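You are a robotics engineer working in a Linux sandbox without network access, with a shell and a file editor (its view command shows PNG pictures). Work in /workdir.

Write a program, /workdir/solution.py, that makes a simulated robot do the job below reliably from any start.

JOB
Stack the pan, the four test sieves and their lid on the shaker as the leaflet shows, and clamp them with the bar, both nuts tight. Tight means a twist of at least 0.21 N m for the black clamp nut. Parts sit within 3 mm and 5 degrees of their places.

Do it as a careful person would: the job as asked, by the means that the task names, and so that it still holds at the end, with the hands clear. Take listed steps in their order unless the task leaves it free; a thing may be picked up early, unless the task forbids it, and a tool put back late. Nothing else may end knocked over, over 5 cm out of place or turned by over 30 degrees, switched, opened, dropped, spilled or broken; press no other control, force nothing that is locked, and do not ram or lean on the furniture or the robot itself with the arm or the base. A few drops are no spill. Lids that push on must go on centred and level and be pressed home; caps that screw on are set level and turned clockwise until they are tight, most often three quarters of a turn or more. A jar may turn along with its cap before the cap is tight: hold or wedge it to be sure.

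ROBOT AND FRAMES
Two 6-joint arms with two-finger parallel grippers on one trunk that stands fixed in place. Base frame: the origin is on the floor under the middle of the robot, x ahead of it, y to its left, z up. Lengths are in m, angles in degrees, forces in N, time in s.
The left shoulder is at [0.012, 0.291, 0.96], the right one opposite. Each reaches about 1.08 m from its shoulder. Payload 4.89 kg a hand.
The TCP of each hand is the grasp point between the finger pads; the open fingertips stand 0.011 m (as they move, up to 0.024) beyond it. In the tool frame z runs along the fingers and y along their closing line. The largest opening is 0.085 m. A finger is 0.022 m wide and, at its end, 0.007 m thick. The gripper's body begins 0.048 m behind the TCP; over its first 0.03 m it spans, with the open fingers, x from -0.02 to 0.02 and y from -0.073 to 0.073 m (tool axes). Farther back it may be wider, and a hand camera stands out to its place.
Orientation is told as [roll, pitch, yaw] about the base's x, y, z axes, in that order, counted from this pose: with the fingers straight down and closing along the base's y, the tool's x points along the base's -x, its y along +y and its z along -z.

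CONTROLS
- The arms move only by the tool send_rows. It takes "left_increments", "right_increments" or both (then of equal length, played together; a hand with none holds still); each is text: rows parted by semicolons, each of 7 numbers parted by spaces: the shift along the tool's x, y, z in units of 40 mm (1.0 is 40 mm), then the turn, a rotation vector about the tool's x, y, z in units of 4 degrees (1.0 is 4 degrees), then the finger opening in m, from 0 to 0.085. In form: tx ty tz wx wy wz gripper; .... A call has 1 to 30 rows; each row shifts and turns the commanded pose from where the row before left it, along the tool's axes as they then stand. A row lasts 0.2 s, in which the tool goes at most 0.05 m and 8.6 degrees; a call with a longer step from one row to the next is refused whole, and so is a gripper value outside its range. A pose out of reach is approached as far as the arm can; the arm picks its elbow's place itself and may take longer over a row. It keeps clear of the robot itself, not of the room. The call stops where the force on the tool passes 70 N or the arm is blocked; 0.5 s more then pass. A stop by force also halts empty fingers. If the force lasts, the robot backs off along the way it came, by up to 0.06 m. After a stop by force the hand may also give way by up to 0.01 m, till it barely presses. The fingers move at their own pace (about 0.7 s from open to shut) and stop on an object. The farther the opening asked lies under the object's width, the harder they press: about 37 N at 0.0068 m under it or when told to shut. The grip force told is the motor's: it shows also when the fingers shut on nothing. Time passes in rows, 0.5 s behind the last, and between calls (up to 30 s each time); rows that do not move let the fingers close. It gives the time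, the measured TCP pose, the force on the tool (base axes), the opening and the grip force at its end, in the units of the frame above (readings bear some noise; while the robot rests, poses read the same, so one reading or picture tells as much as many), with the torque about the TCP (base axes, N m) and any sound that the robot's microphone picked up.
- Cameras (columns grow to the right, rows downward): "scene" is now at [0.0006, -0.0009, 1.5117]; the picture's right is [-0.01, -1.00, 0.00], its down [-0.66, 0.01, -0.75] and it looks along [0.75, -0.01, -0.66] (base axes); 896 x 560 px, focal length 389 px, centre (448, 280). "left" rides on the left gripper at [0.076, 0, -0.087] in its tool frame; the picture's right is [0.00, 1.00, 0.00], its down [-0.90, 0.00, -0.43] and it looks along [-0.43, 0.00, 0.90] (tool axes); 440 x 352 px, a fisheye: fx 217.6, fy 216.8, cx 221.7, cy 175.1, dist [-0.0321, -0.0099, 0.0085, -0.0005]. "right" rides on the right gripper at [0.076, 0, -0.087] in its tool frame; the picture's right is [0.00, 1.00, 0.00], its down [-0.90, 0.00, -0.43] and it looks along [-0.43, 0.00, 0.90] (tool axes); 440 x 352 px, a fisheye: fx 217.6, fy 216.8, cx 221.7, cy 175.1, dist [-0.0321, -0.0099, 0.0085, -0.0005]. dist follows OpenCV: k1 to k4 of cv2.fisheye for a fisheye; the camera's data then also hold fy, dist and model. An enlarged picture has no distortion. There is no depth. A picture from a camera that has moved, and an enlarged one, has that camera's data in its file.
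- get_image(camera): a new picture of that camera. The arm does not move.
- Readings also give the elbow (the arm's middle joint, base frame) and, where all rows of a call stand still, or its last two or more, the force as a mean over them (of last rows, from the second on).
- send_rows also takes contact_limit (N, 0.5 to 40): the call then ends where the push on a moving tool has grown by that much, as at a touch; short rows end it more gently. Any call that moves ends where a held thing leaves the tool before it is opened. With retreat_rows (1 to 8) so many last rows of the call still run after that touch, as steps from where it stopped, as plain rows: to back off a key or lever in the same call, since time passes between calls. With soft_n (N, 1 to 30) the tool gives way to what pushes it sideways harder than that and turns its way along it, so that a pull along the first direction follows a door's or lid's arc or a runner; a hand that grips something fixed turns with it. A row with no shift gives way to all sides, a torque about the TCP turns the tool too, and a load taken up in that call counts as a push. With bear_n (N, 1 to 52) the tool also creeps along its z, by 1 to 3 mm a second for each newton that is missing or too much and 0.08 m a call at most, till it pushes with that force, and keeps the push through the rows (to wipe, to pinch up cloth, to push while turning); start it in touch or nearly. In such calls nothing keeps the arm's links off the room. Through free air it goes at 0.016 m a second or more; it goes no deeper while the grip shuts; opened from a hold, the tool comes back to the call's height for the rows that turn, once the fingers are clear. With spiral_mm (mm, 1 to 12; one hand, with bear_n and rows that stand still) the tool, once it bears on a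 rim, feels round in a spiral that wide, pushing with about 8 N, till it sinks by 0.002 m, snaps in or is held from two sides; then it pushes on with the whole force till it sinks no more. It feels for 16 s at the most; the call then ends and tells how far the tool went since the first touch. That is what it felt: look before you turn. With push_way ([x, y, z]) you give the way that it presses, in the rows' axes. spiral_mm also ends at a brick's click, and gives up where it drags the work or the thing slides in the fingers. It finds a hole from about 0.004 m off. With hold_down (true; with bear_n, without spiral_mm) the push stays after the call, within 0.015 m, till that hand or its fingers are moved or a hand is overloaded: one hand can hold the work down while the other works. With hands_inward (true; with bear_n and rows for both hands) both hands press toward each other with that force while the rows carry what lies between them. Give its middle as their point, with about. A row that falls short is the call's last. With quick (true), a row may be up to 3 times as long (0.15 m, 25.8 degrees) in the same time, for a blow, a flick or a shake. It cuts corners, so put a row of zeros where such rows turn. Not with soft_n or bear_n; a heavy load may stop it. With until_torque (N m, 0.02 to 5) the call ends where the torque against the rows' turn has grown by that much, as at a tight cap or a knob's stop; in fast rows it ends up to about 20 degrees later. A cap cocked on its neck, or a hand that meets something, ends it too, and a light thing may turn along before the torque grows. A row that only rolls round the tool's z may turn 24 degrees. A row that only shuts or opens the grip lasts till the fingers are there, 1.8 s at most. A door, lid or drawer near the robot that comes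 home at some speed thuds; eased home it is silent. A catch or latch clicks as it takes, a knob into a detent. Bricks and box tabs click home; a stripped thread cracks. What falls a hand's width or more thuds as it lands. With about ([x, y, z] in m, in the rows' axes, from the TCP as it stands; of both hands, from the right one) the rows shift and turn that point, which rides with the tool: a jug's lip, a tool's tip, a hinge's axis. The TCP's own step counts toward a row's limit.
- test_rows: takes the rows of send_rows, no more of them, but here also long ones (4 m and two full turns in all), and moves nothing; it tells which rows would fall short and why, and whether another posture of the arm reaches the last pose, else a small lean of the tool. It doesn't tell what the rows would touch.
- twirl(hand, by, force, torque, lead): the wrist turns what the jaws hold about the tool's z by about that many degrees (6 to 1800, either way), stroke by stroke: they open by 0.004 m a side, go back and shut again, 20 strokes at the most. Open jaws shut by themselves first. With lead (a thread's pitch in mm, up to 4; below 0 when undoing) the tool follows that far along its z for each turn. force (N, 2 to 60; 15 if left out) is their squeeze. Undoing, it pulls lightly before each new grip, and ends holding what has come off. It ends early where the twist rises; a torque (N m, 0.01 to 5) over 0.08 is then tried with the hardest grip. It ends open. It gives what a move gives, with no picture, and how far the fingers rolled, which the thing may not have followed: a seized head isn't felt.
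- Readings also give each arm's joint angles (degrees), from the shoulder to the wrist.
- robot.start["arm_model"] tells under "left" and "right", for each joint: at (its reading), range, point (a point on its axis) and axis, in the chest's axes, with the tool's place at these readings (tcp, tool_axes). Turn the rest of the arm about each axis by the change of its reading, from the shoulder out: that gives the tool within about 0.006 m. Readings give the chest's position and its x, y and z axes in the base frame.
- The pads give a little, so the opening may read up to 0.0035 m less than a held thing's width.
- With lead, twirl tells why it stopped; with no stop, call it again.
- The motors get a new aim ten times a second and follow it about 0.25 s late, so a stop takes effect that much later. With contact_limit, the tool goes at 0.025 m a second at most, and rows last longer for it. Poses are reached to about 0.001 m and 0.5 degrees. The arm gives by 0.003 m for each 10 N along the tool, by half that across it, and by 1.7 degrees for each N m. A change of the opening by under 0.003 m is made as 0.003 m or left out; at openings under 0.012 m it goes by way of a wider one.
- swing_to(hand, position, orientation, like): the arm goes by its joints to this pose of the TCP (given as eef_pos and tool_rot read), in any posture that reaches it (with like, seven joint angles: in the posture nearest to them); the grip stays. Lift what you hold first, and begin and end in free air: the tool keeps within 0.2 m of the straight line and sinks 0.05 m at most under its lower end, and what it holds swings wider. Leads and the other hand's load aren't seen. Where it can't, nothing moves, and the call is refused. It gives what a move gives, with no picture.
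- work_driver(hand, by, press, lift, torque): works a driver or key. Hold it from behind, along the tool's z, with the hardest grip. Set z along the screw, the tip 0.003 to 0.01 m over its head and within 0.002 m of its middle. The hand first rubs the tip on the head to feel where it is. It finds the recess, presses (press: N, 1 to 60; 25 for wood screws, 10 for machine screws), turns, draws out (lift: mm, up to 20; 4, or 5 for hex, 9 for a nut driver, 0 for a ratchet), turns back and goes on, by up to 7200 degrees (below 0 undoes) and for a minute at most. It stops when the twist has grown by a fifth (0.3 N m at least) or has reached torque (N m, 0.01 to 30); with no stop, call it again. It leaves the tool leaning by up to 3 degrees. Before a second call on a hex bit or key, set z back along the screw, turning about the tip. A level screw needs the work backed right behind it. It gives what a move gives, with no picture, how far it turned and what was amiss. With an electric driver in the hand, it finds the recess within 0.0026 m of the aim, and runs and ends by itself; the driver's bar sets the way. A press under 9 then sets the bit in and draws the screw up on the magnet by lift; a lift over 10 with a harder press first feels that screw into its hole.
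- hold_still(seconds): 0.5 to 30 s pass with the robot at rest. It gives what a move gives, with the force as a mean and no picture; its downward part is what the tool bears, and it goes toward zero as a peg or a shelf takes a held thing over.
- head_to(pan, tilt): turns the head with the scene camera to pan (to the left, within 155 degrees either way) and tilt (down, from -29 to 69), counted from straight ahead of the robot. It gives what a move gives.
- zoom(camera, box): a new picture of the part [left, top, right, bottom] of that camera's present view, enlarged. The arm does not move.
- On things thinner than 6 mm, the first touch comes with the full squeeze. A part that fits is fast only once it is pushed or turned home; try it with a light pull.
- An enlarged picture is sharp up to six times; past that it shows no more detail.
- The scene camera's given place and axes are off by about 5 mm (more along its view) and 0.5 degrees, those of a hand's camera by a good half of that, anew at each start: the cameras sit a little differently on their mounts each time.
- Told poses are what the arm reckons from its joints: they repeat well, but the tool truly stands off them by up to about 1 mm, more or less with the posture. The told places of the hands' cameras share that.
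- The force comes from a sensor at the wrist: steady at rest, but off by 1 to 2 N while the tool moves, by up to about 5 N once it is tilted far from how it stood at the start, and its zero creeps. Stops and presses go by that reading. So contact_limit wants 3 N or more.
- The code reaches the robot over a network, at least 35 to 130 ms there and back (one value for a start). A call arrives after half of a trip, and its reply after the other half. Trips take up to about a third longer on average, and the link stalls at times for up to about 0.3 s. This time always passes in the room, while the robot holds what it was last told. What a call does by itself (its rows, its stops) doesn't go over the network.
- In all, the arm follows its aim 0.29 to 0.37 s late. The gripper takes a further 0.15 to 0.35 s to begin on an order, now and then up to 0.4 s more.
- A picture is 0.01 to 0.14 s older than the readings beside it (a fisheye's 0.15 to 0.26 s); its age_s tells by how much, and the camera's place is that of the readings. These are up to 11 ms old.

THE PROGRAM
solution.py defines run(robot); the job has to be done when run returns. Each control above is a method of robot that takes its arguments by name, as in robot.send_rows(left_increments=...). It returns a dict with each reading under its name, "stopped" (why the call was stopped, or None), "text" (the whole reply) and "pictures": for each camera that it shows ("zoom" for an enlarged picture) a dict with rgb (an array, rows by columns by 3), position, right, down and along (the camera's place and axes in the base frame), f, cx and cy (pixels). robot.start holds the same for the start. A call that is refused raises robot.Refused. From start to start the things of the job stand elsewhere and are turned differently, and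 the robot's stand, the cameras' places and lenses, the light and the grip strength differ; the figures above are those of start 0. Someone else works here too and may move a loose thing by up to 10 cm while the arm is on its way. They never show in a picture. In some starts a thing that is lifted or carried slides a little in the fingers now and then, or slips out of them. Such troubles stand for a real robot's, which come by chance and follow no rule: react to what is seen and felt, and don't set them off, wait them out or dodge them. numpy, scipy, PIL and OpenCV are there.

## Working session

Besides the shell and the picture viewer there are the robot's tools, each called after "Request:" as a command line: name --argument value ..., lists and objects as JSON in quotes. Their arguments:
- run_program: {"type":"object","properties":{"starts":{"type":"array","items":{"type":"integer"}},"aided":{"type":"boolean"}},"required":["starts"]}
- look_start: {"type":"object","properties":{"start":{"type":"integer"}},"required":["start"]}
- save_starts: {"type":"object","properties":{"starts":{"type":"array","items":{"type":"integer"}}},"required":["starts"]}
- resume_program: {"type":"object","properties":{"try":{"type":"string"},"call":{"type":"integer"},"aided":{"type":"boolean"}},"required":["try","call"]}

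Start 0 reads:
clock: 0.0
left_eef_pos: [0.4564, 0.1298, 1.1865]
left_tool_rot: [0.0, 0.0, 0.0]
left_force: [0.0, 0.0, 0.0]
left_torque: [0.0, 0.0, 0.0]
left_width: 0.0851
left_grip_force: 0.1
left_joint angles: [20.4, -2.3, 0.0, 85.8, 83.6, 90.0, 20.4]
left_elbow: [0.042, 0.4189, 1.3849]
right_eef_pos: [0.5415, -0.2798, 1.1179]
right_tool_rot: [0.0, 0.0, 0.0]
right_force: [0.0, 0.0, 0.0]
right_torque: [0.0, 0.0, 0.0]
right_width: 0.0851
right_grip_force: 0.2
right_joint angles: [0.7, -1.1, 0.0, 94.7, 93.7, 90.0, 0.7]
right_elbow: [0.0521, -0.413, 1.3848]
chest position: [0.0001, 0.0, 0.96]
chest axes: [[1.0, 0.0, 0.0], [0.0, 1.0, 0.0], [0.0, 0.0, 1.0]]
head pan, tilt: [-0.6, 41.5]
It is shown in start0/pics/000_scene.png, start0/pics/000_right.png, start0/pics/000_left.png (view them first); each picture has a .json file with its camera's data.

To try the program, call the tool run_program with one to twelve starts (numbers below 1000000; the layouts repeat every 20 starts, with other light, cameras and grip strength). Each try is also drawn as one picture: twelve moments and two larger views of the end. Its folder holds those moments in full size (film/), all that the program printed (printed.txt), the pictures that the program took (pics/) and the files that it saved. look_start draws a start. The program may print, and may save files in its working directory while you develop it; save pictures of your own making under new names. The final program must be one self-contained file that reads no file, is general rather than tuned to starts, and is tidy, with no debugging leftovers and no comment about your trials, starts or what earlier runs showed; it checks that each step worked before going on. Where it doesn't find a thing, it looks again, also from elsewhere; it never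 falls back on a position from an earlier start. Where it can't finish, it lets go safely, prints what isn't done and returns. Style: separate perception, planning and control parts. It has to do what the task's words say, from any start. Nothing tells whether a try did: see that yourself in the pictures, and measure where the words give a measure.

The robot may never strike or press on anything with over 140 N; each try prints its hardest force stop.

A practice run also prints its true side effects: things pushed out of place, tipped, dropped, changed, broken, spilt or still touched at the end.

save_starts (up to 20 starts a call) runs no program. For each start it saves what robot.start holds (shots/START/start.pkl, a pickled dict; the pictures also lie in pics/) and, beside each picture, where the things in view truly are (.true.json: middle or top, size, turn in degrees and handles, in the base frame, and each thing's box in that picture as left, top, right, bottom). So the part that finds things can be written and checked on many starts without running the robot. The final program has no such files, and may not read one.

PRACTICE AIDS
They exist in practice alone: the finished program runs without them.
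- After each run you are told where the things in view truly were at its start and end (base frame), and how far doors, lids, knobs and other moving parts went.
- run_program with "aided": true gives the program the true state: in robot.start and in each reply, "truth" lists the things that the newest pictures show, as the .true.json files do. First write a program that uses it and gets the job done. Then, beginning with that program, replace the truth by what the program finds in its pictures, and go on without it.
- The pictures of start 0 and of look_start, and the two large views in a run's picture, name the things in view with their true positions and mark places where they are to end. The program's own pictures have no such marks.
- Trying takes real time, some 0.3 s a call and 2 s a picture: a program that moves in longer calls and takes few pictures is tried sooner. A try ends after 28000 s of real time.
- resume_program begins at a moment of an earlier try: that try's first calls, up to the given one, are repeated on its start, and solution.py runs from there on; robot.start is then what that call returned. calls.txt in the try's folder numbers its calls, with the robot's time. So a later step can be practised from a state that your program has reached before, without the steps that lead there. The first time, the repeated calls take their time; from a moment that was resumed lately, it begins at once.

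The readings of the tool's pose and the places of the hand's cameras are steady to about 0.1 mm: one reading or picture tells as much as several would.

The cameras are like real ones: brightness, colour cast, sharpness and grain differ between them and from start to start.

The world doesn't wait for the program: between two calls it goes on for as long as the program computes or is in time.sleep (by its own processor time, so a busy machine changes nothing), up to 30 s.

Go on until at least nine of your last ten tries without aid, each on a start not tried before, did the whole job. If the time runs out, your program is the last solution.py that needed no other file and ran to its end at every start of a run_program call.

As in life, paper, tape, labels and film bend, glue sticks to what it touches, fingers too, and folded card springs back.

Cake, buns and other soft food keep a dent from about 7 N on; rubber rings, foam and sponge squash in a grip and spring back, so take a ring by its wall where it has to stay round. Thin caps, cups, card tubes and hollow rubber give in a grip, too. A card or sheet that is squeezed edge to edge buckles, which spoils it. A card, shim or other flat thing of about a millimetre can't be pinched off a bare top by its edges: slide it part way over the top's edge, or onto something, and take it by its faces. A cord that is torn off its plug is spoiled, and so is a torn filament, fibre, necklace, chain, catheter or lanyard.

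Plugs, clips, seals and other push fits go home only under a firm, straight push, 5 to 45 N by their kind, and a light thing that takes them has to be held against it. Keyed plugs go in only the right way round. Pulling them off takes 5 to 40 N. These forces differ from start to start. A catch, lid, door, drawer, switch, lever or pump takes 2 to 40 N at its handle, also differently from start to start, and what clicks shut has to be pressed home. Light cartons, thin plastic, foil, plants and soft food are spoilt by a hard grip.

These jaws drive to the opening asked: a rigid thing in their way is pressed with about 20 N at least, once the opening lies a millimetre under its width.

```bash
cd /workdir; ls -laR . | head -50; for f in start0/pics/*.json; do echo $f; cat $f; echo; done; nproc; free -g; python3 -V
```

```text
.:
total 16
drwxr-xr-x  4 agent agent 4096 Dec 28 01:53 .
drwxr-xr-x 22 root  root  4096 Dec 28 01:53 ..
drwxr-xr-x  2 agent agent 4096 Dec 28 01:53 pics
drwxr-xr-x  3 agent agent 4096 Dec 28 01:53 start0

./pics:
total 8
drwxr-xr-x 2 agent agent 4096 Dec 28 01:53 .
drwxr-xr-x 4 agent agent 4096 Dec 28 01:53 ..

./start0:
total 12
drwxr-xr-x 3 agent agent 4096 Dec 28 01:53 .
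drwxr-xr-x 4 agent agent 4096 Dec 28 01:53 ..
drwxr-xr-x 2 agent agent 4096 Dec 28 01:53 pics

./start0/pics:
total 988
drwxr-xr-x 2 agent agent   4096 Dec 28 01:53 .
drwxr-xr-x 3 agent agent   4096 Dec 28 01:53 ..
-rw-r--r-- 1 agent agent    268 Jan  1  1970 000_left.json
-rw-r--r-- 1 agent agent 215620 Jan  1  1970 000_left.png
-rw-r--r-- 1 agent agent    274 Jan  1  1970 000_right.json
-rw-r--r-- 1 agent agent 203561 Jan  1  1970 000_right.png
-rw-r--r-- 1 agent agent    199 Jan  1  1970 000_scene.json
-rw-r--r-- 1 agent agent 568684 Jan  1  1970 000_scene.png
start0/pics/000_left.json
{"position": [0.3797, 0.1309, 1.2726], "right": [-0.0012, 1.0, 0.0002], "down": [0.9028, 0.001, 0.43], "along": [0.43, 0.0007, -0.9028], "f": 217.6, "cx": 221.7, "cy": 175.1, "fy": 216.8, "dist": [-0.0321, -0.0099, 0.0085, -0.0005], "model": "fisheye", "age_s": 0.186}
start0/pics/000_right.json
{"position": [0.4649, -0.2806, 1.2049], "right": [-0.0009, 1.0, -0.0001], "down": [0.9026, 0.0008, 0.4305], "along": [0.4305, 0.0003, -0.9026], "f": 217.6, "cx": 221.7, "cy": 175.1, "fy": 216.8, "dist": [-0.0321, -0.0099, 0.0085, -0.0005], "model": "fisheye", "age_s": 0.23}
start0/pics/000_scene.json
{"position": [0.0006, -0.0009, 1.5117], "right": [-0.0105, -0.9999, 0.0], "down": [-0.663, 0.0069, -0.7486], "along": [0.7485, -0.0078, -0.6631], "f": 389.0, "cx": 448.0, "cy": 280.0, "age_s": 0.085}
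2
               total        used        free      shared  buff/cache   available
Mem:               3           0           3           0           0           3
Swap:              0           0           0
Python 3.13.15
```

View /workdir/start0/pics/000_scene.png

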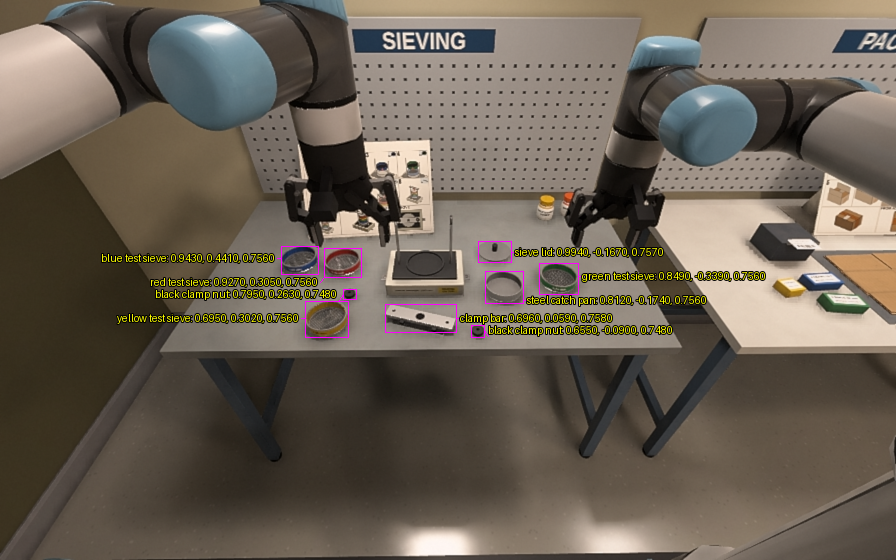

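View /workdir/start0/pics/000_right.png

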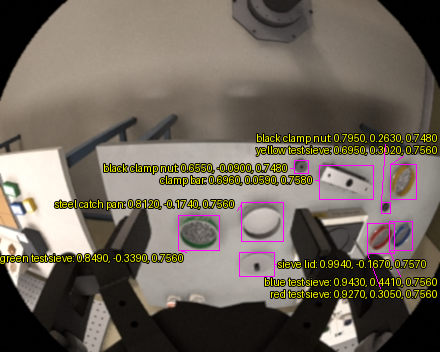

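View /workdir/start0/pics/000_left.png

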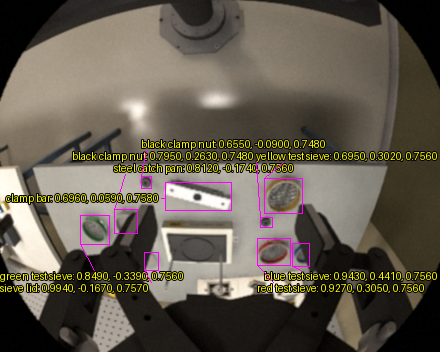

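Request:
save_starts --starts '[0,1,2,3,4,5,6,7,8,9,10,11,12,13,14,15,16,17,18,19]'

```text
shots/0: start.pkl, pics/000_scene.true.json, pics/000_right.true.json, pics/000_left.true.json
shots/1: start.pkl, pics/000_scene.true.json, pics/000_right.true.json, pics/000_left.true.json
shots/2: start.pkl, pics/000_scene.true.json, pics/000_right.true.json, pics/000_left.true.json
shots/3: start.pkl, pics/000_scene.true.json, pics/000_right.true.json, pics/000_left.true.json
shots/4: start.pkl, pics/000_scene.true.json, pics/000_right.true.json, pics/000_left.true.json
shots/5: start.pkl, pics/000_scene.true.json, pics/000_right.true.json, pics/000_left.true.json
shots/6: start.pkl, pics/000_scene.true.json, pics/000_right.true.json, pics/000_left.true.json
shots/7: start.pkl, pics/000_scene.true.json, pics/000_right.true.json, pics/000_left.true.json
shots/8: start.pkl, pics/000_scene.true.json, pics/000_right.true.json, pics/000_left.true.json
shots/9: start.pkl, pics/000_scene.true.json, pics/000_right.true.json, pics/000_left.true.json
shots/10: start.pkl, pics/000_scene.true.json, pics/000_right.true.json, pics/000_left.true.json
shots/11: start.pkl, pics/000_scene.true.json, pics/000_right.true.json, pics/000_left.true.json
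shots/12: start.pkl, pics/000_scene.true.json, pics/000_right.true.json, pics/000_left.true.json
shots/13: start.pkl, pics/000_scene.true.json, pics/000_right.true.json, pics/000_left.true.json
shots/14: start.pkl, pics/000_scene.true.json, pics/000_right.true.json, pics/000_left.true.json
shots/15: start.pkl, pics/000_scene.true.json, pics/000_right.true.json, pics/000_left.true.json
shots/16: start.pkl, pics/000_scene.true.json, pics/000_right.true.json, pics/000_left.true.json
shots/17: start.pkl, pics/000_scene.true.json, pics/000_right.true.json, pics/000_left.true.json
shots/18: start.pkl, pics/000_scene.true.json, pics/000_right.true.json, pics/000_left.true.json
shots/19: start.pkl, pics/000_scene.true.json, pics/000_right.true.json, pics/000_left.true.json
```

```bash
cd /workdir; ls shots/0 shots/0/pics; cat shots/0/pics/000_scene.true.json; echo; python3 -c "
import pickle
d=pickle.load(open('shots/0/start.pkl','rb'))
for k,v in d.items():
    if k=='pictures':
        for c,p in v.items(): print(c,{a:(b.shape if hasattr(b,'shape') else b) for a,b in p.items()})
    else: print(k,':',v)
"
```

```text
shots/0:
pics
start.pkl

shots/0/pics:
000_left.json
000_left.png
000_left.true.json
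000_right.json
000_right.png
000_right.true.json
000_scene.json
000_scene.png
000_scene.true.json
{"time_s": 0.0, "things": [{"name": "steel catch pan", "centre": [0.812, -0.174, 0.756], "size": [0.105, 0.105, 0.032], "yaw": -88.0, "tilt": 0, "foot_top_z": [0.74, 0.772], "box": [485, 271, 523, 303]}, {"name": "blue test sieve", "centre": [0.943, 0.441, 0.756], "size": [0.105, 0.105, 0.032], "yaw": -90.0, "tilt": 0, "foot_top_z": [0.74, 0.772], "box": [281, 246, 318, 274]}, {"name": "green test sieve", "centre": [0.849, -0.339, 0.756], "size": [0.105, 0.105, 0.032], "yaw": -100.0, "tilt": 0, "foot_top_z": [0.74, 0.772], "box": [539, 263, 578, 294]}, {"name": "yellow test sieve", "centre": [0.695, 0.302, 0.756], "size": [0.105, 0.105, 0.032], "yaw": -99.0, "tilt": 0, "foot_top_z": [0.74, 0.772], "box": [305, 301, 348, 337]}, {"name": "red test sieve", "centre": [0.927, 0.305, 0.756], "size": [0.105, 0.105, 0.032], "yaw": -97.0, "tilt": 0, "foot_top_z": [0.74, 0.772], "box": [324, 248, 361, 277]}, {"name": "sieve lid", "centre": [0.994, -0.167, 0.757], "size": [0.105, 0.105, 0.034], "yaw": -74.0, "tilt": 0, "foot_top_z": [0.74, 0.774], "box": [478, 241, 511, 262]}, {"name": "clamp bar", "centre": [0.696, 0.059, 0.758], "size": [0.184, 0.038, 0.01], "yaw": -107.0, "tilt": 0, "foot_top_z": [0.753, 0.763], "box": [385, 304, 456, 332]}, {"name": "black clamp nut", "centre": [0.795, 0.263, 0.748], "size": [0.032, 0.032, 0.017], "yaw": 6.0, "tilt": 0, "foot_top_z": [0.74, 0.757], "box": [343, 289, 356, 299]}, {"name": "black clamp nut", "centre": [0.655, -0.09, 0.748], "size": [0.032, 0.032, 0.017], "yaw": 26.0, "tilt": 0, "foot_top_z": [0.74, 0.757], "box": [471, 325, 484, 337]}]}
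stopped : None
text : clock: 0.0
left_eef_pos: [0.4564, 0.1298, 1.1865]
left_tool_rot: [0.0, 0.0, 0.0]
left_force: [0.0, 0.0, 0.0]
left_torque: [0.0, 0.0, 0.0]
left_width: 0.0851
left_grip_force: 0.1
left_joint angles: [20.4, -2.3, 0.0, 85.8, 83.6, 90.0, 20.4]
left_elbow: [0.042, 0.4189, 1.3849]
right_eef_pos: [0.5415, -0.2798, 1.1179]
right_tool_rot: [0.0, 0.0, 0.0]
right_force: [0.0, 0.0, 0.0]
right_torque: [0.0, 0.0, 0.0]
right_width: 0.0851
right_grip_force: 0.2
right_joint angles: [0.7, -1.1, 0.0, 94.7, 93.7, 90.0, 0.7]
right_elbow: [0.0521, -0.413, 1.3848]
chest position: [0.0001, 0.0, 0.96]
chest axes: [[1.0, 0.0, 0.0], [0.0, 1.0, 0.0], [0.0, 0.0, 1.0]]
head pan, tilt: [-0.6, 41.5]
clock : 0.0
left_eef_pos : [0.4564, 0.1298, 1.1865]
left_tool_rot : [0.0, 0.0, 0.0]
left_force : [0.0, 0.0, 0.0]
left_torque : [0.0, 0.0, 0.0]
left_width : 0.0851
left_grip_force : 0.1
left_joint angles : [20.4, -2.3, 0.0, 85.8, 83.6, 90.0, 20.4]
left_elbow : [0.042, 0.4189, 1.3849]
right_eef_pos : [0.5415, -0.2798, 1.1179]
right_tool_rot : [0.0, 0.0, 0.0]
right_force : [0.0, 0.0, 0.0]
right_torque : [0.0, 0.0, 0.0]
right_width : 0.0851
right_grip_force : 0.2
right_joint angles : [0.7, -1.1, 0.0, 94.7, 93.7, 90.0, 0.7]
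right_elbow : [0.0521, -0.413, 1.3848]
chest position : [0.0001, 0.0, 0.96]
chest axes : [[1.0, 0.0, 0.0], [0.0, 1.0, 0.0], [0.0, 0.0, 1.0]]
head pan, tilt : [-0.6, 41.5]
scene {'position': (3,), 'right': (3,), 'down': (3,), 'along': (3,), 'f': 389.0, 'cx': 448.0, 'cy': 280.0, 'age_s': 0.085, 'rgb': (560, 896, 3)}
right {'position': (3,), 'right': (3,), 'down': (3,), 'along': (3,), 'f': 217.6, 'cx': 221.7, 'cy': 175.1, 'fy': 216.8, 'dist': (4,), 'model': 'fisheye', 'age_s': 0.23, 'rgb': (352, 440, 3)}
left {'position': (3,), 'right': (3,), 'down': (3,), 'along': (3,), 'f': 217.6, 'cx': 221.7, 'cy': 175.1, 'fy': 216.8, 'dist': (4,), 'model': 'fisheye', 'age_s': 0.186, 'rgb': (352, 440, 3)}
arm_model : {'left': {'at': [20.42, -2.27, 0.0, 85.84, 83.56, 90.02, 20.43], 'range': [[-170.0, 170.0], [-95.0, 112.0], [0.0, 0.0], [2.0, 164.0], [-66.0, 273.0], [-170.0, 170.0], [-175.0, 175.0]], 'point': [[0.06, 0.42, 0.0], [0.0119, 0.2907, 0.0], [0.0119, 0.2907, 0.0], [0.0418, 0.4193, 0.4247], [0.4069, 0.2834, 0.4685], [0.3625, 0.1644, 0.4685], [0.4563, 0.1295, 0.3685]], 'axis': [[0.0, 0.0, -1.0], [0.3489, 0.9372, 0.0], [0.0, 0.0, 0.0], [0.3489, 0.9372, 0.0], [-0.3489, -0.9372, 0.0], [0.9372, -0.3489, -0.0002], [0.0001, -0.0005, 1.0]], 'slides': [False, False, False, False, False, False, False], 'tcp': [0.4562, 0.1296, 0.2265], 'tool_axes': [[-1.0, -0.0001, 0.0001], [-0.0001, 1.0, 0.0005], [-0.0001, 0.0005, -1.0]]}, 'right': {'at': [0.74, -1.09, 0.0, 94.73, 93.67, 90.01, 0.73], 'range': [[-170.0, 170.0], [-95.0, 112.0], [0.0, 0.0], [2.0, 164.0], [-66.0, 273.0], [-170.0, 170.0], [-175.0, 175.0]], 'point': [[0.06, -0.42, 0.0], [0.0582, -0.282, 0.0], [0.0582, -0.282, 0.0], [0.0518, -0.4131, 0.4249], [0.443, -0.408, 0.4], [0.4414, -0.2811, 0.4], [0.5414, -0.2798, 0.3001]], 'axis': [[0.0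, 0.0, 1.0], [-0.0129, 0.9999, 0.0], [0.0, 0.0, 0.0], [-0.0129, 0.9999, 0.0], [0.0129, -0.9999, 0.0], [-0.9999, -0.0129, -0.0005], [0.0005, -0.0002, -1.0]], 'slides': [False, False, False, False, False, False, False], 'tcp': [0.5415, -0.2798, 0.158], 'tool_axes': [[-1.0, -0.0002, -0.0005], [-0.0002, 1.0, -0.0002], [0.0005, -0.0002, -1.0]]}}
```

```bash
cd /workdir; mkdir -p tmp; python3 -c "
from PIL import Image
for k in range(2):
    W=Image.new('RGB',(3*640,4*330))
    for i in range(10):
        s=k*10+i
        im=Image.open(f'shots/{s}/pics/000_scene.png').crop((128,90,768,420))
        W.paste(im,((i%3)*640,(i//3)*330))
    W.save(f'tmp/all{k}.png')
"
python3 -c "
import json,pickle
for s in range(20):
    d=pickle.load(open(f'shots/{s}/start.pkl','rb'))
    print(s,d['left_eef_pos'],d['left_tool_rot'],d['right_eef_pos'],d['right_tool_rot'],d['chest position'],d['head pan, tilt'],d['pictures']['scene']['position'],d['pictures']['scene']['f'])
    seen={}
    for c in ['scene','left','right']:
        for t in json.load(open(f'shots/{s}/pics/000_{c}.true.json'))['things']:
            seen[(t['name'],tuple(t['centre']))]=t
    for k,t in sorted(seen.items()): print('    ',t['name'],t['centre'],t['size'],t['yaw'],t['foot_top_z'], {a:b for a,b in t.items() if a not in ('name','centre','size','yaw','foot_top_z','box','tilt')})
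" | head -150
```

```text
0 [0.4564, 0.1298, 1.1865] [0.0, 0.0, 0.0] [0.5415, -0.2798, 1.1179] [0.0, 0.0, 0.0] [0.0001, 0.0, 0.96] [-0.6, 41.5] [ 6.0000e-04 -9.0000e-04  1.5117e+00] 389.0
     black clamp nut [0.655, -0.09, 0.748] [0.032, 0.032, 0.017] 26.0 [0.74, 0.757] {}
     black clamp nut [0.795, 0.263, 0.748] [0.032, 0.032, 0.017] 6.0 [0.74, 0.757] {}
     blue test sieve [0.943, 0.441, 0.756] [0.105, 0.105, 0.032] -90.0 [0.74, 0.772] {}
     clamp bar [0.696, 0.059, 0.758] [0.184, 0.038, 0.01] -107.0 [0.753, 0.763] {}
     green test sieve [0.849, -0.339, 0.756] [0.105, 0.105, 0.032] -100.0 [0.74, 0.772] {}
     red test sieve [0.927, 0.305, 0.756] [0.105, 0.105, 0.032] -97.0 [0.74, 0.772] {}
     sieve lid [0.994, -0.167, 0.757] [0.105, 0.105, 0.034] -74.0 [0.74, 0.774] {}
     steel catch pan [0.812, -0.174, 0.756] [0.105, 0.105, 0.032] -88.0 [0.74, 0.772] {}
     yellow test sieve [0.695, 0.302, 0.756] [0.105, 0.105, 0.032] -99.0 [0.74, 0.772] {}
1 [0.5445, 0.1356, 1.0899] [0.0, -0.1, 0.1] [0.5163, -0.2189, 1.0844] [0.0, 0.0, 0.0] [-0.0, -0.0001, 0.9599] [1.0, 42.3] [0.0000e+00 1.4000e-03 1.5105e+00] 404.4
     bar rest [0.721, 0.031, 0.746] [0.14, 0.052, 0.013] -69.0 [0.74, 0.753] {}
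     black clamp nut [0.702, -0.133, 0.748] [0.032, 0.032, 0.017] -7.0 [0.74, 0.757] {}
     black clamp nut [0.72, 0.186, 0.748] [0.032, 0.032, 0.017] 24.0 [0.74, 0.757] {}
     blue test sieve [0.916, 0.447, 0.756] [0.105, 0.105, 0.032] -108.0 [0.74, 0.772] {}
     clamp bar [0.721, 0.031, 0.758] [0.184, 0.038, 0.01] -69.0 [0.753, 0.763] {}
     green test sieve [0.883, -0.35, 0.756] [0.105, 0.105, 0.032] -120.0 [0.74, 0.772] {}
     red test sieve [0.929, 0.255, 0.756] [0.105, 0.105, 0.032] -86.0 [0.74, 0.772] {}
     sieve lid [1.041, -0.139, 0.757] [0.105, 0.105, 0.034] -92.0 [0.74, 0.774] {}
     steel catch pan [0.8, -0.167, 0.756] [0.105, 0.105, 0.032] -79.0 [0.74, 0.772] {}
     yellow test sieve [0.696, 0.401, 0.756] [0.105, 0.105, 0.032] -71.0 [0.74, 0.772] {}
2 [0.5141, 0.2233, 1.1851] [0.0, 0.0, 0.0] [0.5698, -0.337, 1.1734] [0.0, 0.0, 0.0] [-0.0001, 0.0, 0.9601] [0.0, 42.1] [ 2.0000e-04 -1.0000e-04  1.5109e+00] 444.6
     black clamp nut [0.66, 0.159, 0.748] [0.032, 0.032, 0.017] -29.0 [0.74, 0.757] {}
     black clamp nut [0.697, -0.12, 0.748] [0.032, 0.032, 0.017] 6.0 [0.74, 0.757] {}
     blue test sieve [0.898, 0.427, 0.756] [0.105, 0.105, 0.032] -92.0 [0.74, 0.772] {}
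     clamp bar [0.708, 0.029, 0.758] [0.184, 0.038, 0.01] -87.0 [0.753, 0.763] {}
     green test sieve [0.744, -0.313, 0.756] [0.105, 0.105, 0.032] -109.0 [0.74, 0.772] {}
     red test sieve [0.912, 0.271, 0.756] [0.105, 0.105, 0.032] -73.0 [0.74, 0.772] {}
     sieve lid [0.977, -0.19, 0.757] [0.105, 0.105, 0.034] -66.0 [0.74, 0.774] {}
     steel catch pan [0.802, -0.171, 0.756] [0.105, 0.105, 0.032] -96.0 [0.74, 0.772] {}
     yellow test sieve [0.702, 0.361, 0.756] [0.105, 0.105, 0.032] -68.0 [0.74, 0.772] {}
3 [0.5867, 0.2497, 1.1586] [0.0, 0.0, 0.0] [0.5254, -0.1964, 1.1014] [0.1, -0.1, 0.0] [0.0001, 0.0001, 0.9602] [3.5, 41.6] [4.0000e-04 5.2000e-03 1.5116e+00] 414.7
     black clamp nut [0.662, -0.112, 0.748] [0.032, 0.032, 0.017] -18.0 [0.74, 0.757] {}
     black clamp nut [0.76, 0.19, 0.748] [0.032, 0.032, 0.017] -29.0 [0.74, 0.757] {}
     blue test sieve [0.919, 0.414, 0.756] [0.105, 0.105, 0.032] -96.0 [0.74, 0.772] {}
     clamp bar [0.682, 0.056, 0.758] [0.184, 0.038, 0.01] -103.0 [0.753, 0.763] {}
     green test sieve [0.859, -0.299, 0.756] [0.105, 0.105, 0.032] -88.0 [0.74, 0.772] {}
     red test sieve [0.89, 0.273, 0.756] [0.105, 0.105, 0.032] -100.0 [0.74, 0.772] {}
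     sieve lid [1.028, -0.076, 0.757] [0.105, 0.105, 0.034] -112.0 [0.74, 0.774] {}
     steel catch pan [0.803, -0.167, 0.756] [0.105, 0.105, 0.032] -88.0 [0.74, 0.772] {}
     yellow test sieve [0.723, 0.318, 0.756] [0.105, 0.105, 0.032] -94.0 [0.74, 0.772] {}
4 [0.5167, 0.2174, 1.1771] [0.0, 0.0, 0.0] [0.4869, -0.2771, 1.1752] [0.0, 0.0, 0.0] [-0.0001, -0.0, 0.96] [4.6, 41.8] [1.0000e-04 6.9000e-03 1.5113e+00] 343.4
     black clamp nut [0.658, 0.209, 0.748] [0.032, 0.032, 0.017] -8.0 [0.74, 0.757] {}
     black clamp nut [0.674, -0.139, 0.748] [0.032, 0.032, 0.017] -10.0 [0.74, 0.757] {}
     blue test sieve [0.929, 0.448, 0.756] [0.105, 0.105, 0.032] -89.0 [0.74, 0.772] {}
     clamp bar [0.702, 0.061, 0.758] [0.184, 0.038, 0.01] -73.0 [0.753, 0.763] {}
     green test sieve [0.927, -0.33, 0.756] [0.105, 0.105, 0.032] -110.0 [0.74, 0.772] {}
     red test sieve [0.879, 0.296, 0.756] [0.105, 0.105, 0.032] -74.0 [0.74, 0.772] {}
     sieve lid [0.99, -0.155, 0.757] [0.105, 0.105, 0.034] -115.0 [0.74, 0.774] {}
     steel catch pan [0.794, -0.172, 0.756] [0.105, 0.105, 0.032] -99.0 [0.74, 0.772] {}
     yellow test sieve [0.722, 0.31, 0.756] [0.105, 0.105, 0.032] -97.0 [0.74, 0.772] {}
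5 [0.6451, 0.27, 1.0916] [0.0, 0.0, 0.0] [0.4975, -0.2584, 1.1429] [0.0, 0.0, 0.0] [0.0, -0.0001, 0.96] [1.1, 42.6] [-2.0000e-04  1.6000e-03  1.5102e+00] 345.1
     bar rest [0.71, 0.065, 0.746] [0.14, 0.052, 0.013] -93.0 [0.74, 0.753] {}
     black clamp nut [0.663, -0.07, 0.748] [0.032, 0.032, 0.017] 24.0 [0.74, 0.757] {}
     black clamp nut [0.723, 0.277, 0.748] [0.032, 0.032, 0.017] -16.0 [0.74, 0.757] {}
     blue test sieve [0.901, 0.448, 0.756] [0.105, 0.105, 0.032] -86.0 [0.74, 0.772] {}
     clamp bar [0.71, 0.065, 0.758] [0.184, 0.038, 0.01] -93.0 [0.753, 0.763] {}
     green test sieve [0.908, -0.318, 0.756] [0.105, 0.105, 0.032] -129.0 [0.74, 0.772] {}
     red test sieve [0.901, 0.285, 0.756] [0.105, 0.105, 0.032] -77.0 [0.74, 0.772] {}
     sieve lid [0.978, -0.16, 0.757] [0.105, 0.105, 0.034] -101.0 [0.74, 0.774] {}
     steel catch pan [0.796, -0.14, 0.756] [0.105, 0.105, 0.032] -107.0 [0.74, 0.772] {}
     yellow test sieve [0.702, 0.379, 0.756] [0.105, 0.105, 0.032] -71.0 [0.74, 0.772] {}
6 [0.5837, 0.2655, 1.1394] [-0.1, 0.0, 0.0] [0.5183, -0.2132, 1.1318] [0.1, -0.1, -0.1] [-0.0, 0.0001, 0.96] [2.8, 41.7] [4.0000e-04 4.3000e-03 1.5115e+00] 453.7
     black clamp nut [0.662, -0.139, 0.748] [0.032, 0.032, 0.017] 11.0 [0.74, 0.757] {}
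     black clamp nut [0.664, 0.172, 0.748] [0.032, 0.032, 0.017] 8.0 [0.74, 0.757] {}
     blue test sieve [0.963, 0.424, 0.756] [0.105, 0.105, 0.032] -107.0 [0.74, 0.772] {}
     clamp bar [0.724, 0.015, 0.758] [0.184, 0.038, 0.01] -80.0 [0.753, 0.763] {}
     green test sieve [0.907, -0.343, 0.756] [0.105, 0.105, 0.032] -80.0 [0.74, 0.772] {}
     red test sieve [0.887, 0.28, 0.756] [0.105, 0.105, 0.032] -83.0 [0.74, 0.772] {}
     sieve lid [0.95, -0.182, 0.757] [0.105, 0.105, 0.034] -57.0 [0.74, 0.774] {}
     steel catch pan [0.791, -0.172, 0.756] [0.105, 0.105, 0.032] -103.0 [0.74, 0.772] {}
     yellow test sieve [0.705, 0.391, 0.756] [0.105, 0.105, 0.032] -113.0 [0.74, 0.772] {}
7 [0.6018, 0.3042, 1.1161] [0.0, 0.0, 0.0] [0.58, -0.2955, 1.1655] [0.0, 0.0, 0.0] [0.0, 0.0002, 0.96] [-0.8, 42.3] [-1.0000e-04 -1.2000e-03  1.5105e+00] 387.6
     black clamp nut [0.659, -0.082, 0.748] [0.032, 0.032, 0.017] 2.0 [0.74, 0.757] {}
     black clamp nut [0.746, 0.222, 0.748] [0.032, 0.032, 0.017] -19.0 [0.74, 0.757] {}
     blue test sieve [0.923, 0.432, 0.756] [0.105, 0.105, 0.032] -78.0 [0.74, 0.772] {}
     clamp bar [0.728, 0.08, 0.758] [0.184, 0.038, 0.01] -98.0 [0.753, 0.763] {}
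     green test sieve [0.789, -0.282, 0.756] [0.105, 0.105, 0.032] -107.0 [0.74, 0.772] {}
     red test sieve [0.858, 0.298, 0.756] [0.105, 0.105, 0.032] -92.0 [0.74, 0.772] {}
     sieve lid [1.041, -0.165, 0.757] [0.105, 0.105, 0.034] -84.0 [0.74, 0.774] {}
     steel catch pan [0.787, -0.142, 0.756] [0.105, 0.105, 0.032] -87.0 [0.74, 0.772] {}
     yellow test sieve [0.714, 0.341, 0.756] [0.105, 0.105, 0.032] -69.0 [0.74, 0.772] {}
8 [0.5554, 0.2323, 1.1223] [0.0, 0.0, 0.0] [0.522, -0.2059, 1.177] [0.0, 0.0, 0.0] [-0.0, -0.0001, 0.96] [5.7, 42.3] [-5.0000e-04  8.5000e-03  1.5105e+00] 450.4
     black clamp nut [0.651, -0.111, 0.748] [0.032, 0.032, 0.017] -11.0 [0.74, 0.757] {}
     black clamp nut [0.754, 0.198, 0.748] [0.032, 0.032, 0.017] 21.0 [0.74, 0.757] {}
     blue test sieve [0.914, 0.399, 0.756] [0.105, 0.105, 0.032] -98.0 [0.74, 0.772] {}
     clamp bar [0.688, 0.021, 0.758] [0.184, 0.038, 0.01] -65.0 [0.753, 0.763] {}
     green test sieve [0.812, -0.338, 0.756] [0.105, 0.105, 0.032] -124.0 [0.74, 0.772] {}
     red test sieve [0.862, 0.252, 0.756] [0.105, 0.105, 0.032] -78.0 [0.74, 0.772] {}
     sieve lid [0.955, -0.145, 0.757] [0.105, 0.105, 0.034] -107.0 [0.74, 0.774] {}
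     steel catch pan [0.792, -0.153, 0.756] [0.105, 0.105, 0.032] -93.0 [0.74, 0.772] {}
     yellow test sieve [0.729, 0.413, 0.756] [0.105, 0.105, 0.032] -83.0 [0.74, 0.772] {}
9 [0.5409, 0.15, 1.1742] [0.0, -0.3, -0.2] [0.5149, -0.2213, 1.1083] [0.0, -0.1, 0.0] [0.0, -0.0001, 0.96] [2.5, 41.8] [3.0000e-04 3.7000e-03 1.5113e+00] 367.4
     black clamp nut [0.65, -0.106, 0.748] [0.032, 0.032, 0.017] -16.0 [0.74, 0.757] {}
     black clamp nut [0.675, 0.188, 0.748] [0.032, 0.032, 0.017] 12.0 [0.74, 0.757] {}
     blue test sieve [0.919, 0.404, 0.756] [0.105, 0.105, 0.032] -97.0 [0.74, 0.772] {}
     clamp bar [0.683, 0.056, 0.758] [0.184, 0.038, 0.01] -96.0 [0.753, 0.763] {}
     green test sieve [0.797, -0.32, 0.756] [0.105, 0.105, 0.032] -114.0 [0.74, 0.772] {}
     red test sieve [0.888, 0.266, 0.756] [0.105, 0.105, 0.032] -87.0 [0.74, 0.772] {}
     sieve lid [1.052, -0.056, 0.757] [0.105, 0.105, 0.034] -117.0 [0.74, 0.774] {}
     steel catch pan [0.794, -0.152, 0.756] [0.105, 0.105, 0.032] -77.0 [0.74, 0.772] {}
     yellow test sieve [0.696, 0.361, 0.756] [0.105, 0.105, 0.032] -82.0 [0.74, 0.772] {}
10 [0.5201, 0.2108, 1.1111] [0.0, 0.1, 0.0] [0.5714, -0.3009, 1.1118] [0.0, 0.0, -0.1] [0.0001, 0.0001, 0.96] [1.5, 41.6] [5.0000e-04 2.3000e-03 1.5116e+00] 436.5
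     black clamp nut [0.646, 0.142, 0.748] [0.032, 0.032, 0.017] 16.0 [0.74, 0.757] {}
     black clamp nut [0.658, -0.096, 0.748] [0.032, 0.032, 0.017] 29.0 [0.74, 0.757] {}
     blue test sieve [0.938, 0.452, 0.756] [0.105, 0.105, 0.032] -111.0 [0.74, 0.772] {}
     clamp bar [0.748, 0.062, 0.758] [0.184, 0.038, 0.01] -91.0 [0.753, 0.763] {}
     green test sieve [0.905, -0.343, 0.756] [0.105, 0.105, 0.032] -74.0 [0.74, 0.772] {}
     red test sieve [0.906, 0.265, 0.756] [0.105, 0.105, 0.032] -84.0 [0.74, 0.772] {}
     sieve lid [0.987, -0.134, 0.757] [0.105, 0.105, 0.034] -67.0 [0.74, 0.774] {}
     steel catch pan [0.797, -0.156, 0.756] [0.105, 0.105, 0.032] -95.0 [0.74, 0.772] {}
     yellow test sieve [0.708, 0.312, 0.756] [0.105, 0.105, 0.032] -109.0 [0.74, 0.772] {}
11 [0.5207, 0.2088, 1.1182] [0.0, 0.0, 0.1] [0.5095, -0.2336, 1.0921] [0.0, 0.0, -0.1] [-0.0, -0.0001, 0.9601] [10.4, 36.4] [0.0026 0.0163 1.5196] 422.2
     black clamp nut [0.657, -0.049, 0.748] [0.032, 0.032, 0.017] -20.0 [0.74, 0.757] {}
     black clamp nut [0.67, 0.144, 0.748] [0.032, 0.032, 0.017] 3.0 [0.74, 0.757] {}
     blue test sieve [0.934, 0.412, 0.756] [0.105, 0.105, 0.032] -108.0 [0.74, 0.772] {}
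     clamp bar [0.728, 0.037, 0.758] [0.184, 0.038, 0.01] -91.0 [0.753, 0.763] {}
     green test sieve [0.897, -0.322, 0.756] [0.105, 0.105, 0.032] -102.0 [0.74, 0.772] {}
     red test sieve [0.891, 0.266, 0.756] [0.105, 0.105, 0.032] -81.0 [0.74, 0.772] {}
     sieve lid [0.997, -0.156, 0.757] [0.105, 0.105, 0.034] -62.0 [0.74, 0.774] {}
     steel catch pan [0.802, -0.173, 0.756] [0.105, 0.105, 0.032] -91.0 [0.74, 0.772] {}
     yellow test sieve [0.775, 0.411, 0.756] [0.105, 0.105, 0.032] -99.0 [0.74, 0.772] {}
12 [0.5304, 0.1826, 1.134] [0.0, -0.1, 0.0] [0.6243, -0.2998, 1.1104] [0.0, 0.0, 0.0] [-0.0, -0.0002, 0.9601] [3.9, 41.4] [5.0000e-04 5.8000e-03 1.5119e+00] 408.1
     black clamp nut [0.671, -0.105, 0.748] [0.032, 0.032, 0.017] -10.0 [0.74, 0.757] {}
     black clamp nut [0.756, 0.203, 0.748] [0.032, 0.032, 0.017] 25.0 [0.74, 0.757] {}
     blue test sieve [0.904, 0.426, 0.756] [0.105, 0.105, 0.032] -93.0 [0.74, 0.772] {}
     clamp bar [0.696, 0.028, 0.758] [0.184, 0.038, 0.01] -118.0 [0.753, 0.763] {}
     green test sieve [0.788, -0.324, 0.756] [0.105, 0.105, 0.032] -100.0 [0.74, 0.772] {}
     red test sieve [0.873, 0.288, 0.756] [0.105, 0.105, 0.032] -95.0 [0.74, 0.772] {}
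     sieve lid [0.945, -0.193, 0.757] [0.105, 0.105, 0.034] -121.0 [0.74, 0.774] {}
     steel catch pan [0.798, -0.161, 0.756] [0.105, 0.105, 0.032] -82.0 [0.74, 0.772] {}
     yellow test sieve [0.714, 0.375, 0.756] [0.105, 0.105, 0.032] -103.0 [0.74, 0.772] {}
13 [0.5301, 0.1821, 1.1134] [0.0, 0.0, -0.1] [0.6346, -0.3498, 1.103] [0.0, 0.0, 0.0] [-0.0002, 0.0002, 0.9601] [2.0, 41.7] [5.0000e-04 2.9000e-03 1.5114e+00] 350.4
     bar rest [0.712, 0.031, 0.746] [0.14, 0.052, 0.013] -119.0 [0.74, 0.753] {}
     black clamp nut [0.638, 0.154, 0.748] [0.032, 0.032, 0.017] -1.0 [0.74, 0.757] {}
     black clamp nut [0.693, -0.117, 0.748] [0.032, 0.032, 0.017] -4.0 [0.74, 0.757] {}
     blue test sieve [0.904, 0.429, 0.756] [0.105, 0.105, 0.032] -97.0 [0.74, 0.772] {}
     clamp bar [0.712, 0.031, 0.758] [0.184, 0.038, 0.01] -119.0 [0.753, 0.763] {}
     green test sieve [0.887, -0.323, 0.756] [0.105, 0.105, 0.032] -69.0 [0.74, 0.772] {}
     red test sieve [0.924, 0.247, 0.756] [0.105, 0.105, 0.032] -76.0 [0.74, 0.772] {}
     sieve lid [0.987, -0.184, 0.757] [0.105, 0.105, 0.034] -87.0 [0.74, 0.774] {}
     steel catch pan [0.794, -0.166, 0.756] [0.105, 0.105, 0.032] -73.0 [0.74, 0.772] {}
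     yellow test sieve [0.727, 0.408, 0.756] [0.105, 0.105, 0.032] -88.0 [0.74, 0.772] {}
14 [0.6437, 0.2675, 1.1111] [0.0, 0.0, 0.0] [0.4964, -0.2598, 1.1467] [0.0, 0.0, 0.0] [0.0001, -0.0001, 0.96] [1.1, 44.3] [-0.0016  0.0017  1.5076] 462.9
     bar rest [0.708, 0.017, 0.746] [0.14, 0.052, 0.013] -92.0 [0.74, 0.753] {}
     black clamp nut [0.642, 0.182, 0.748] [0.032, 0.032, 0.017] -9.0 [0.74, 0.757] {}
     black clamp nut [0.704, -0.142, 0.748] [0.032, 0.032, 0.017] -18.0 [0.74, 0.757] {}
     blue test sieve [0.913, 0.43, 0.756] [0.105, 0.105, 0.032] -104.0 [0.74, 0.772] {}
     clamp bar [0.708, 0.017, 0.758] [0.184, 0.038, 0.01] -92.0 [0.753, 0.763] {}
     green test sieve [0.908, -0.329, 0.756] [0.105, 0.105, 0.032] -88.0 [0.74, 0.772] {}Exception ignored on flushing sys.stdout:
BrokenPipeError: [Errno 32] Broken pipe
```

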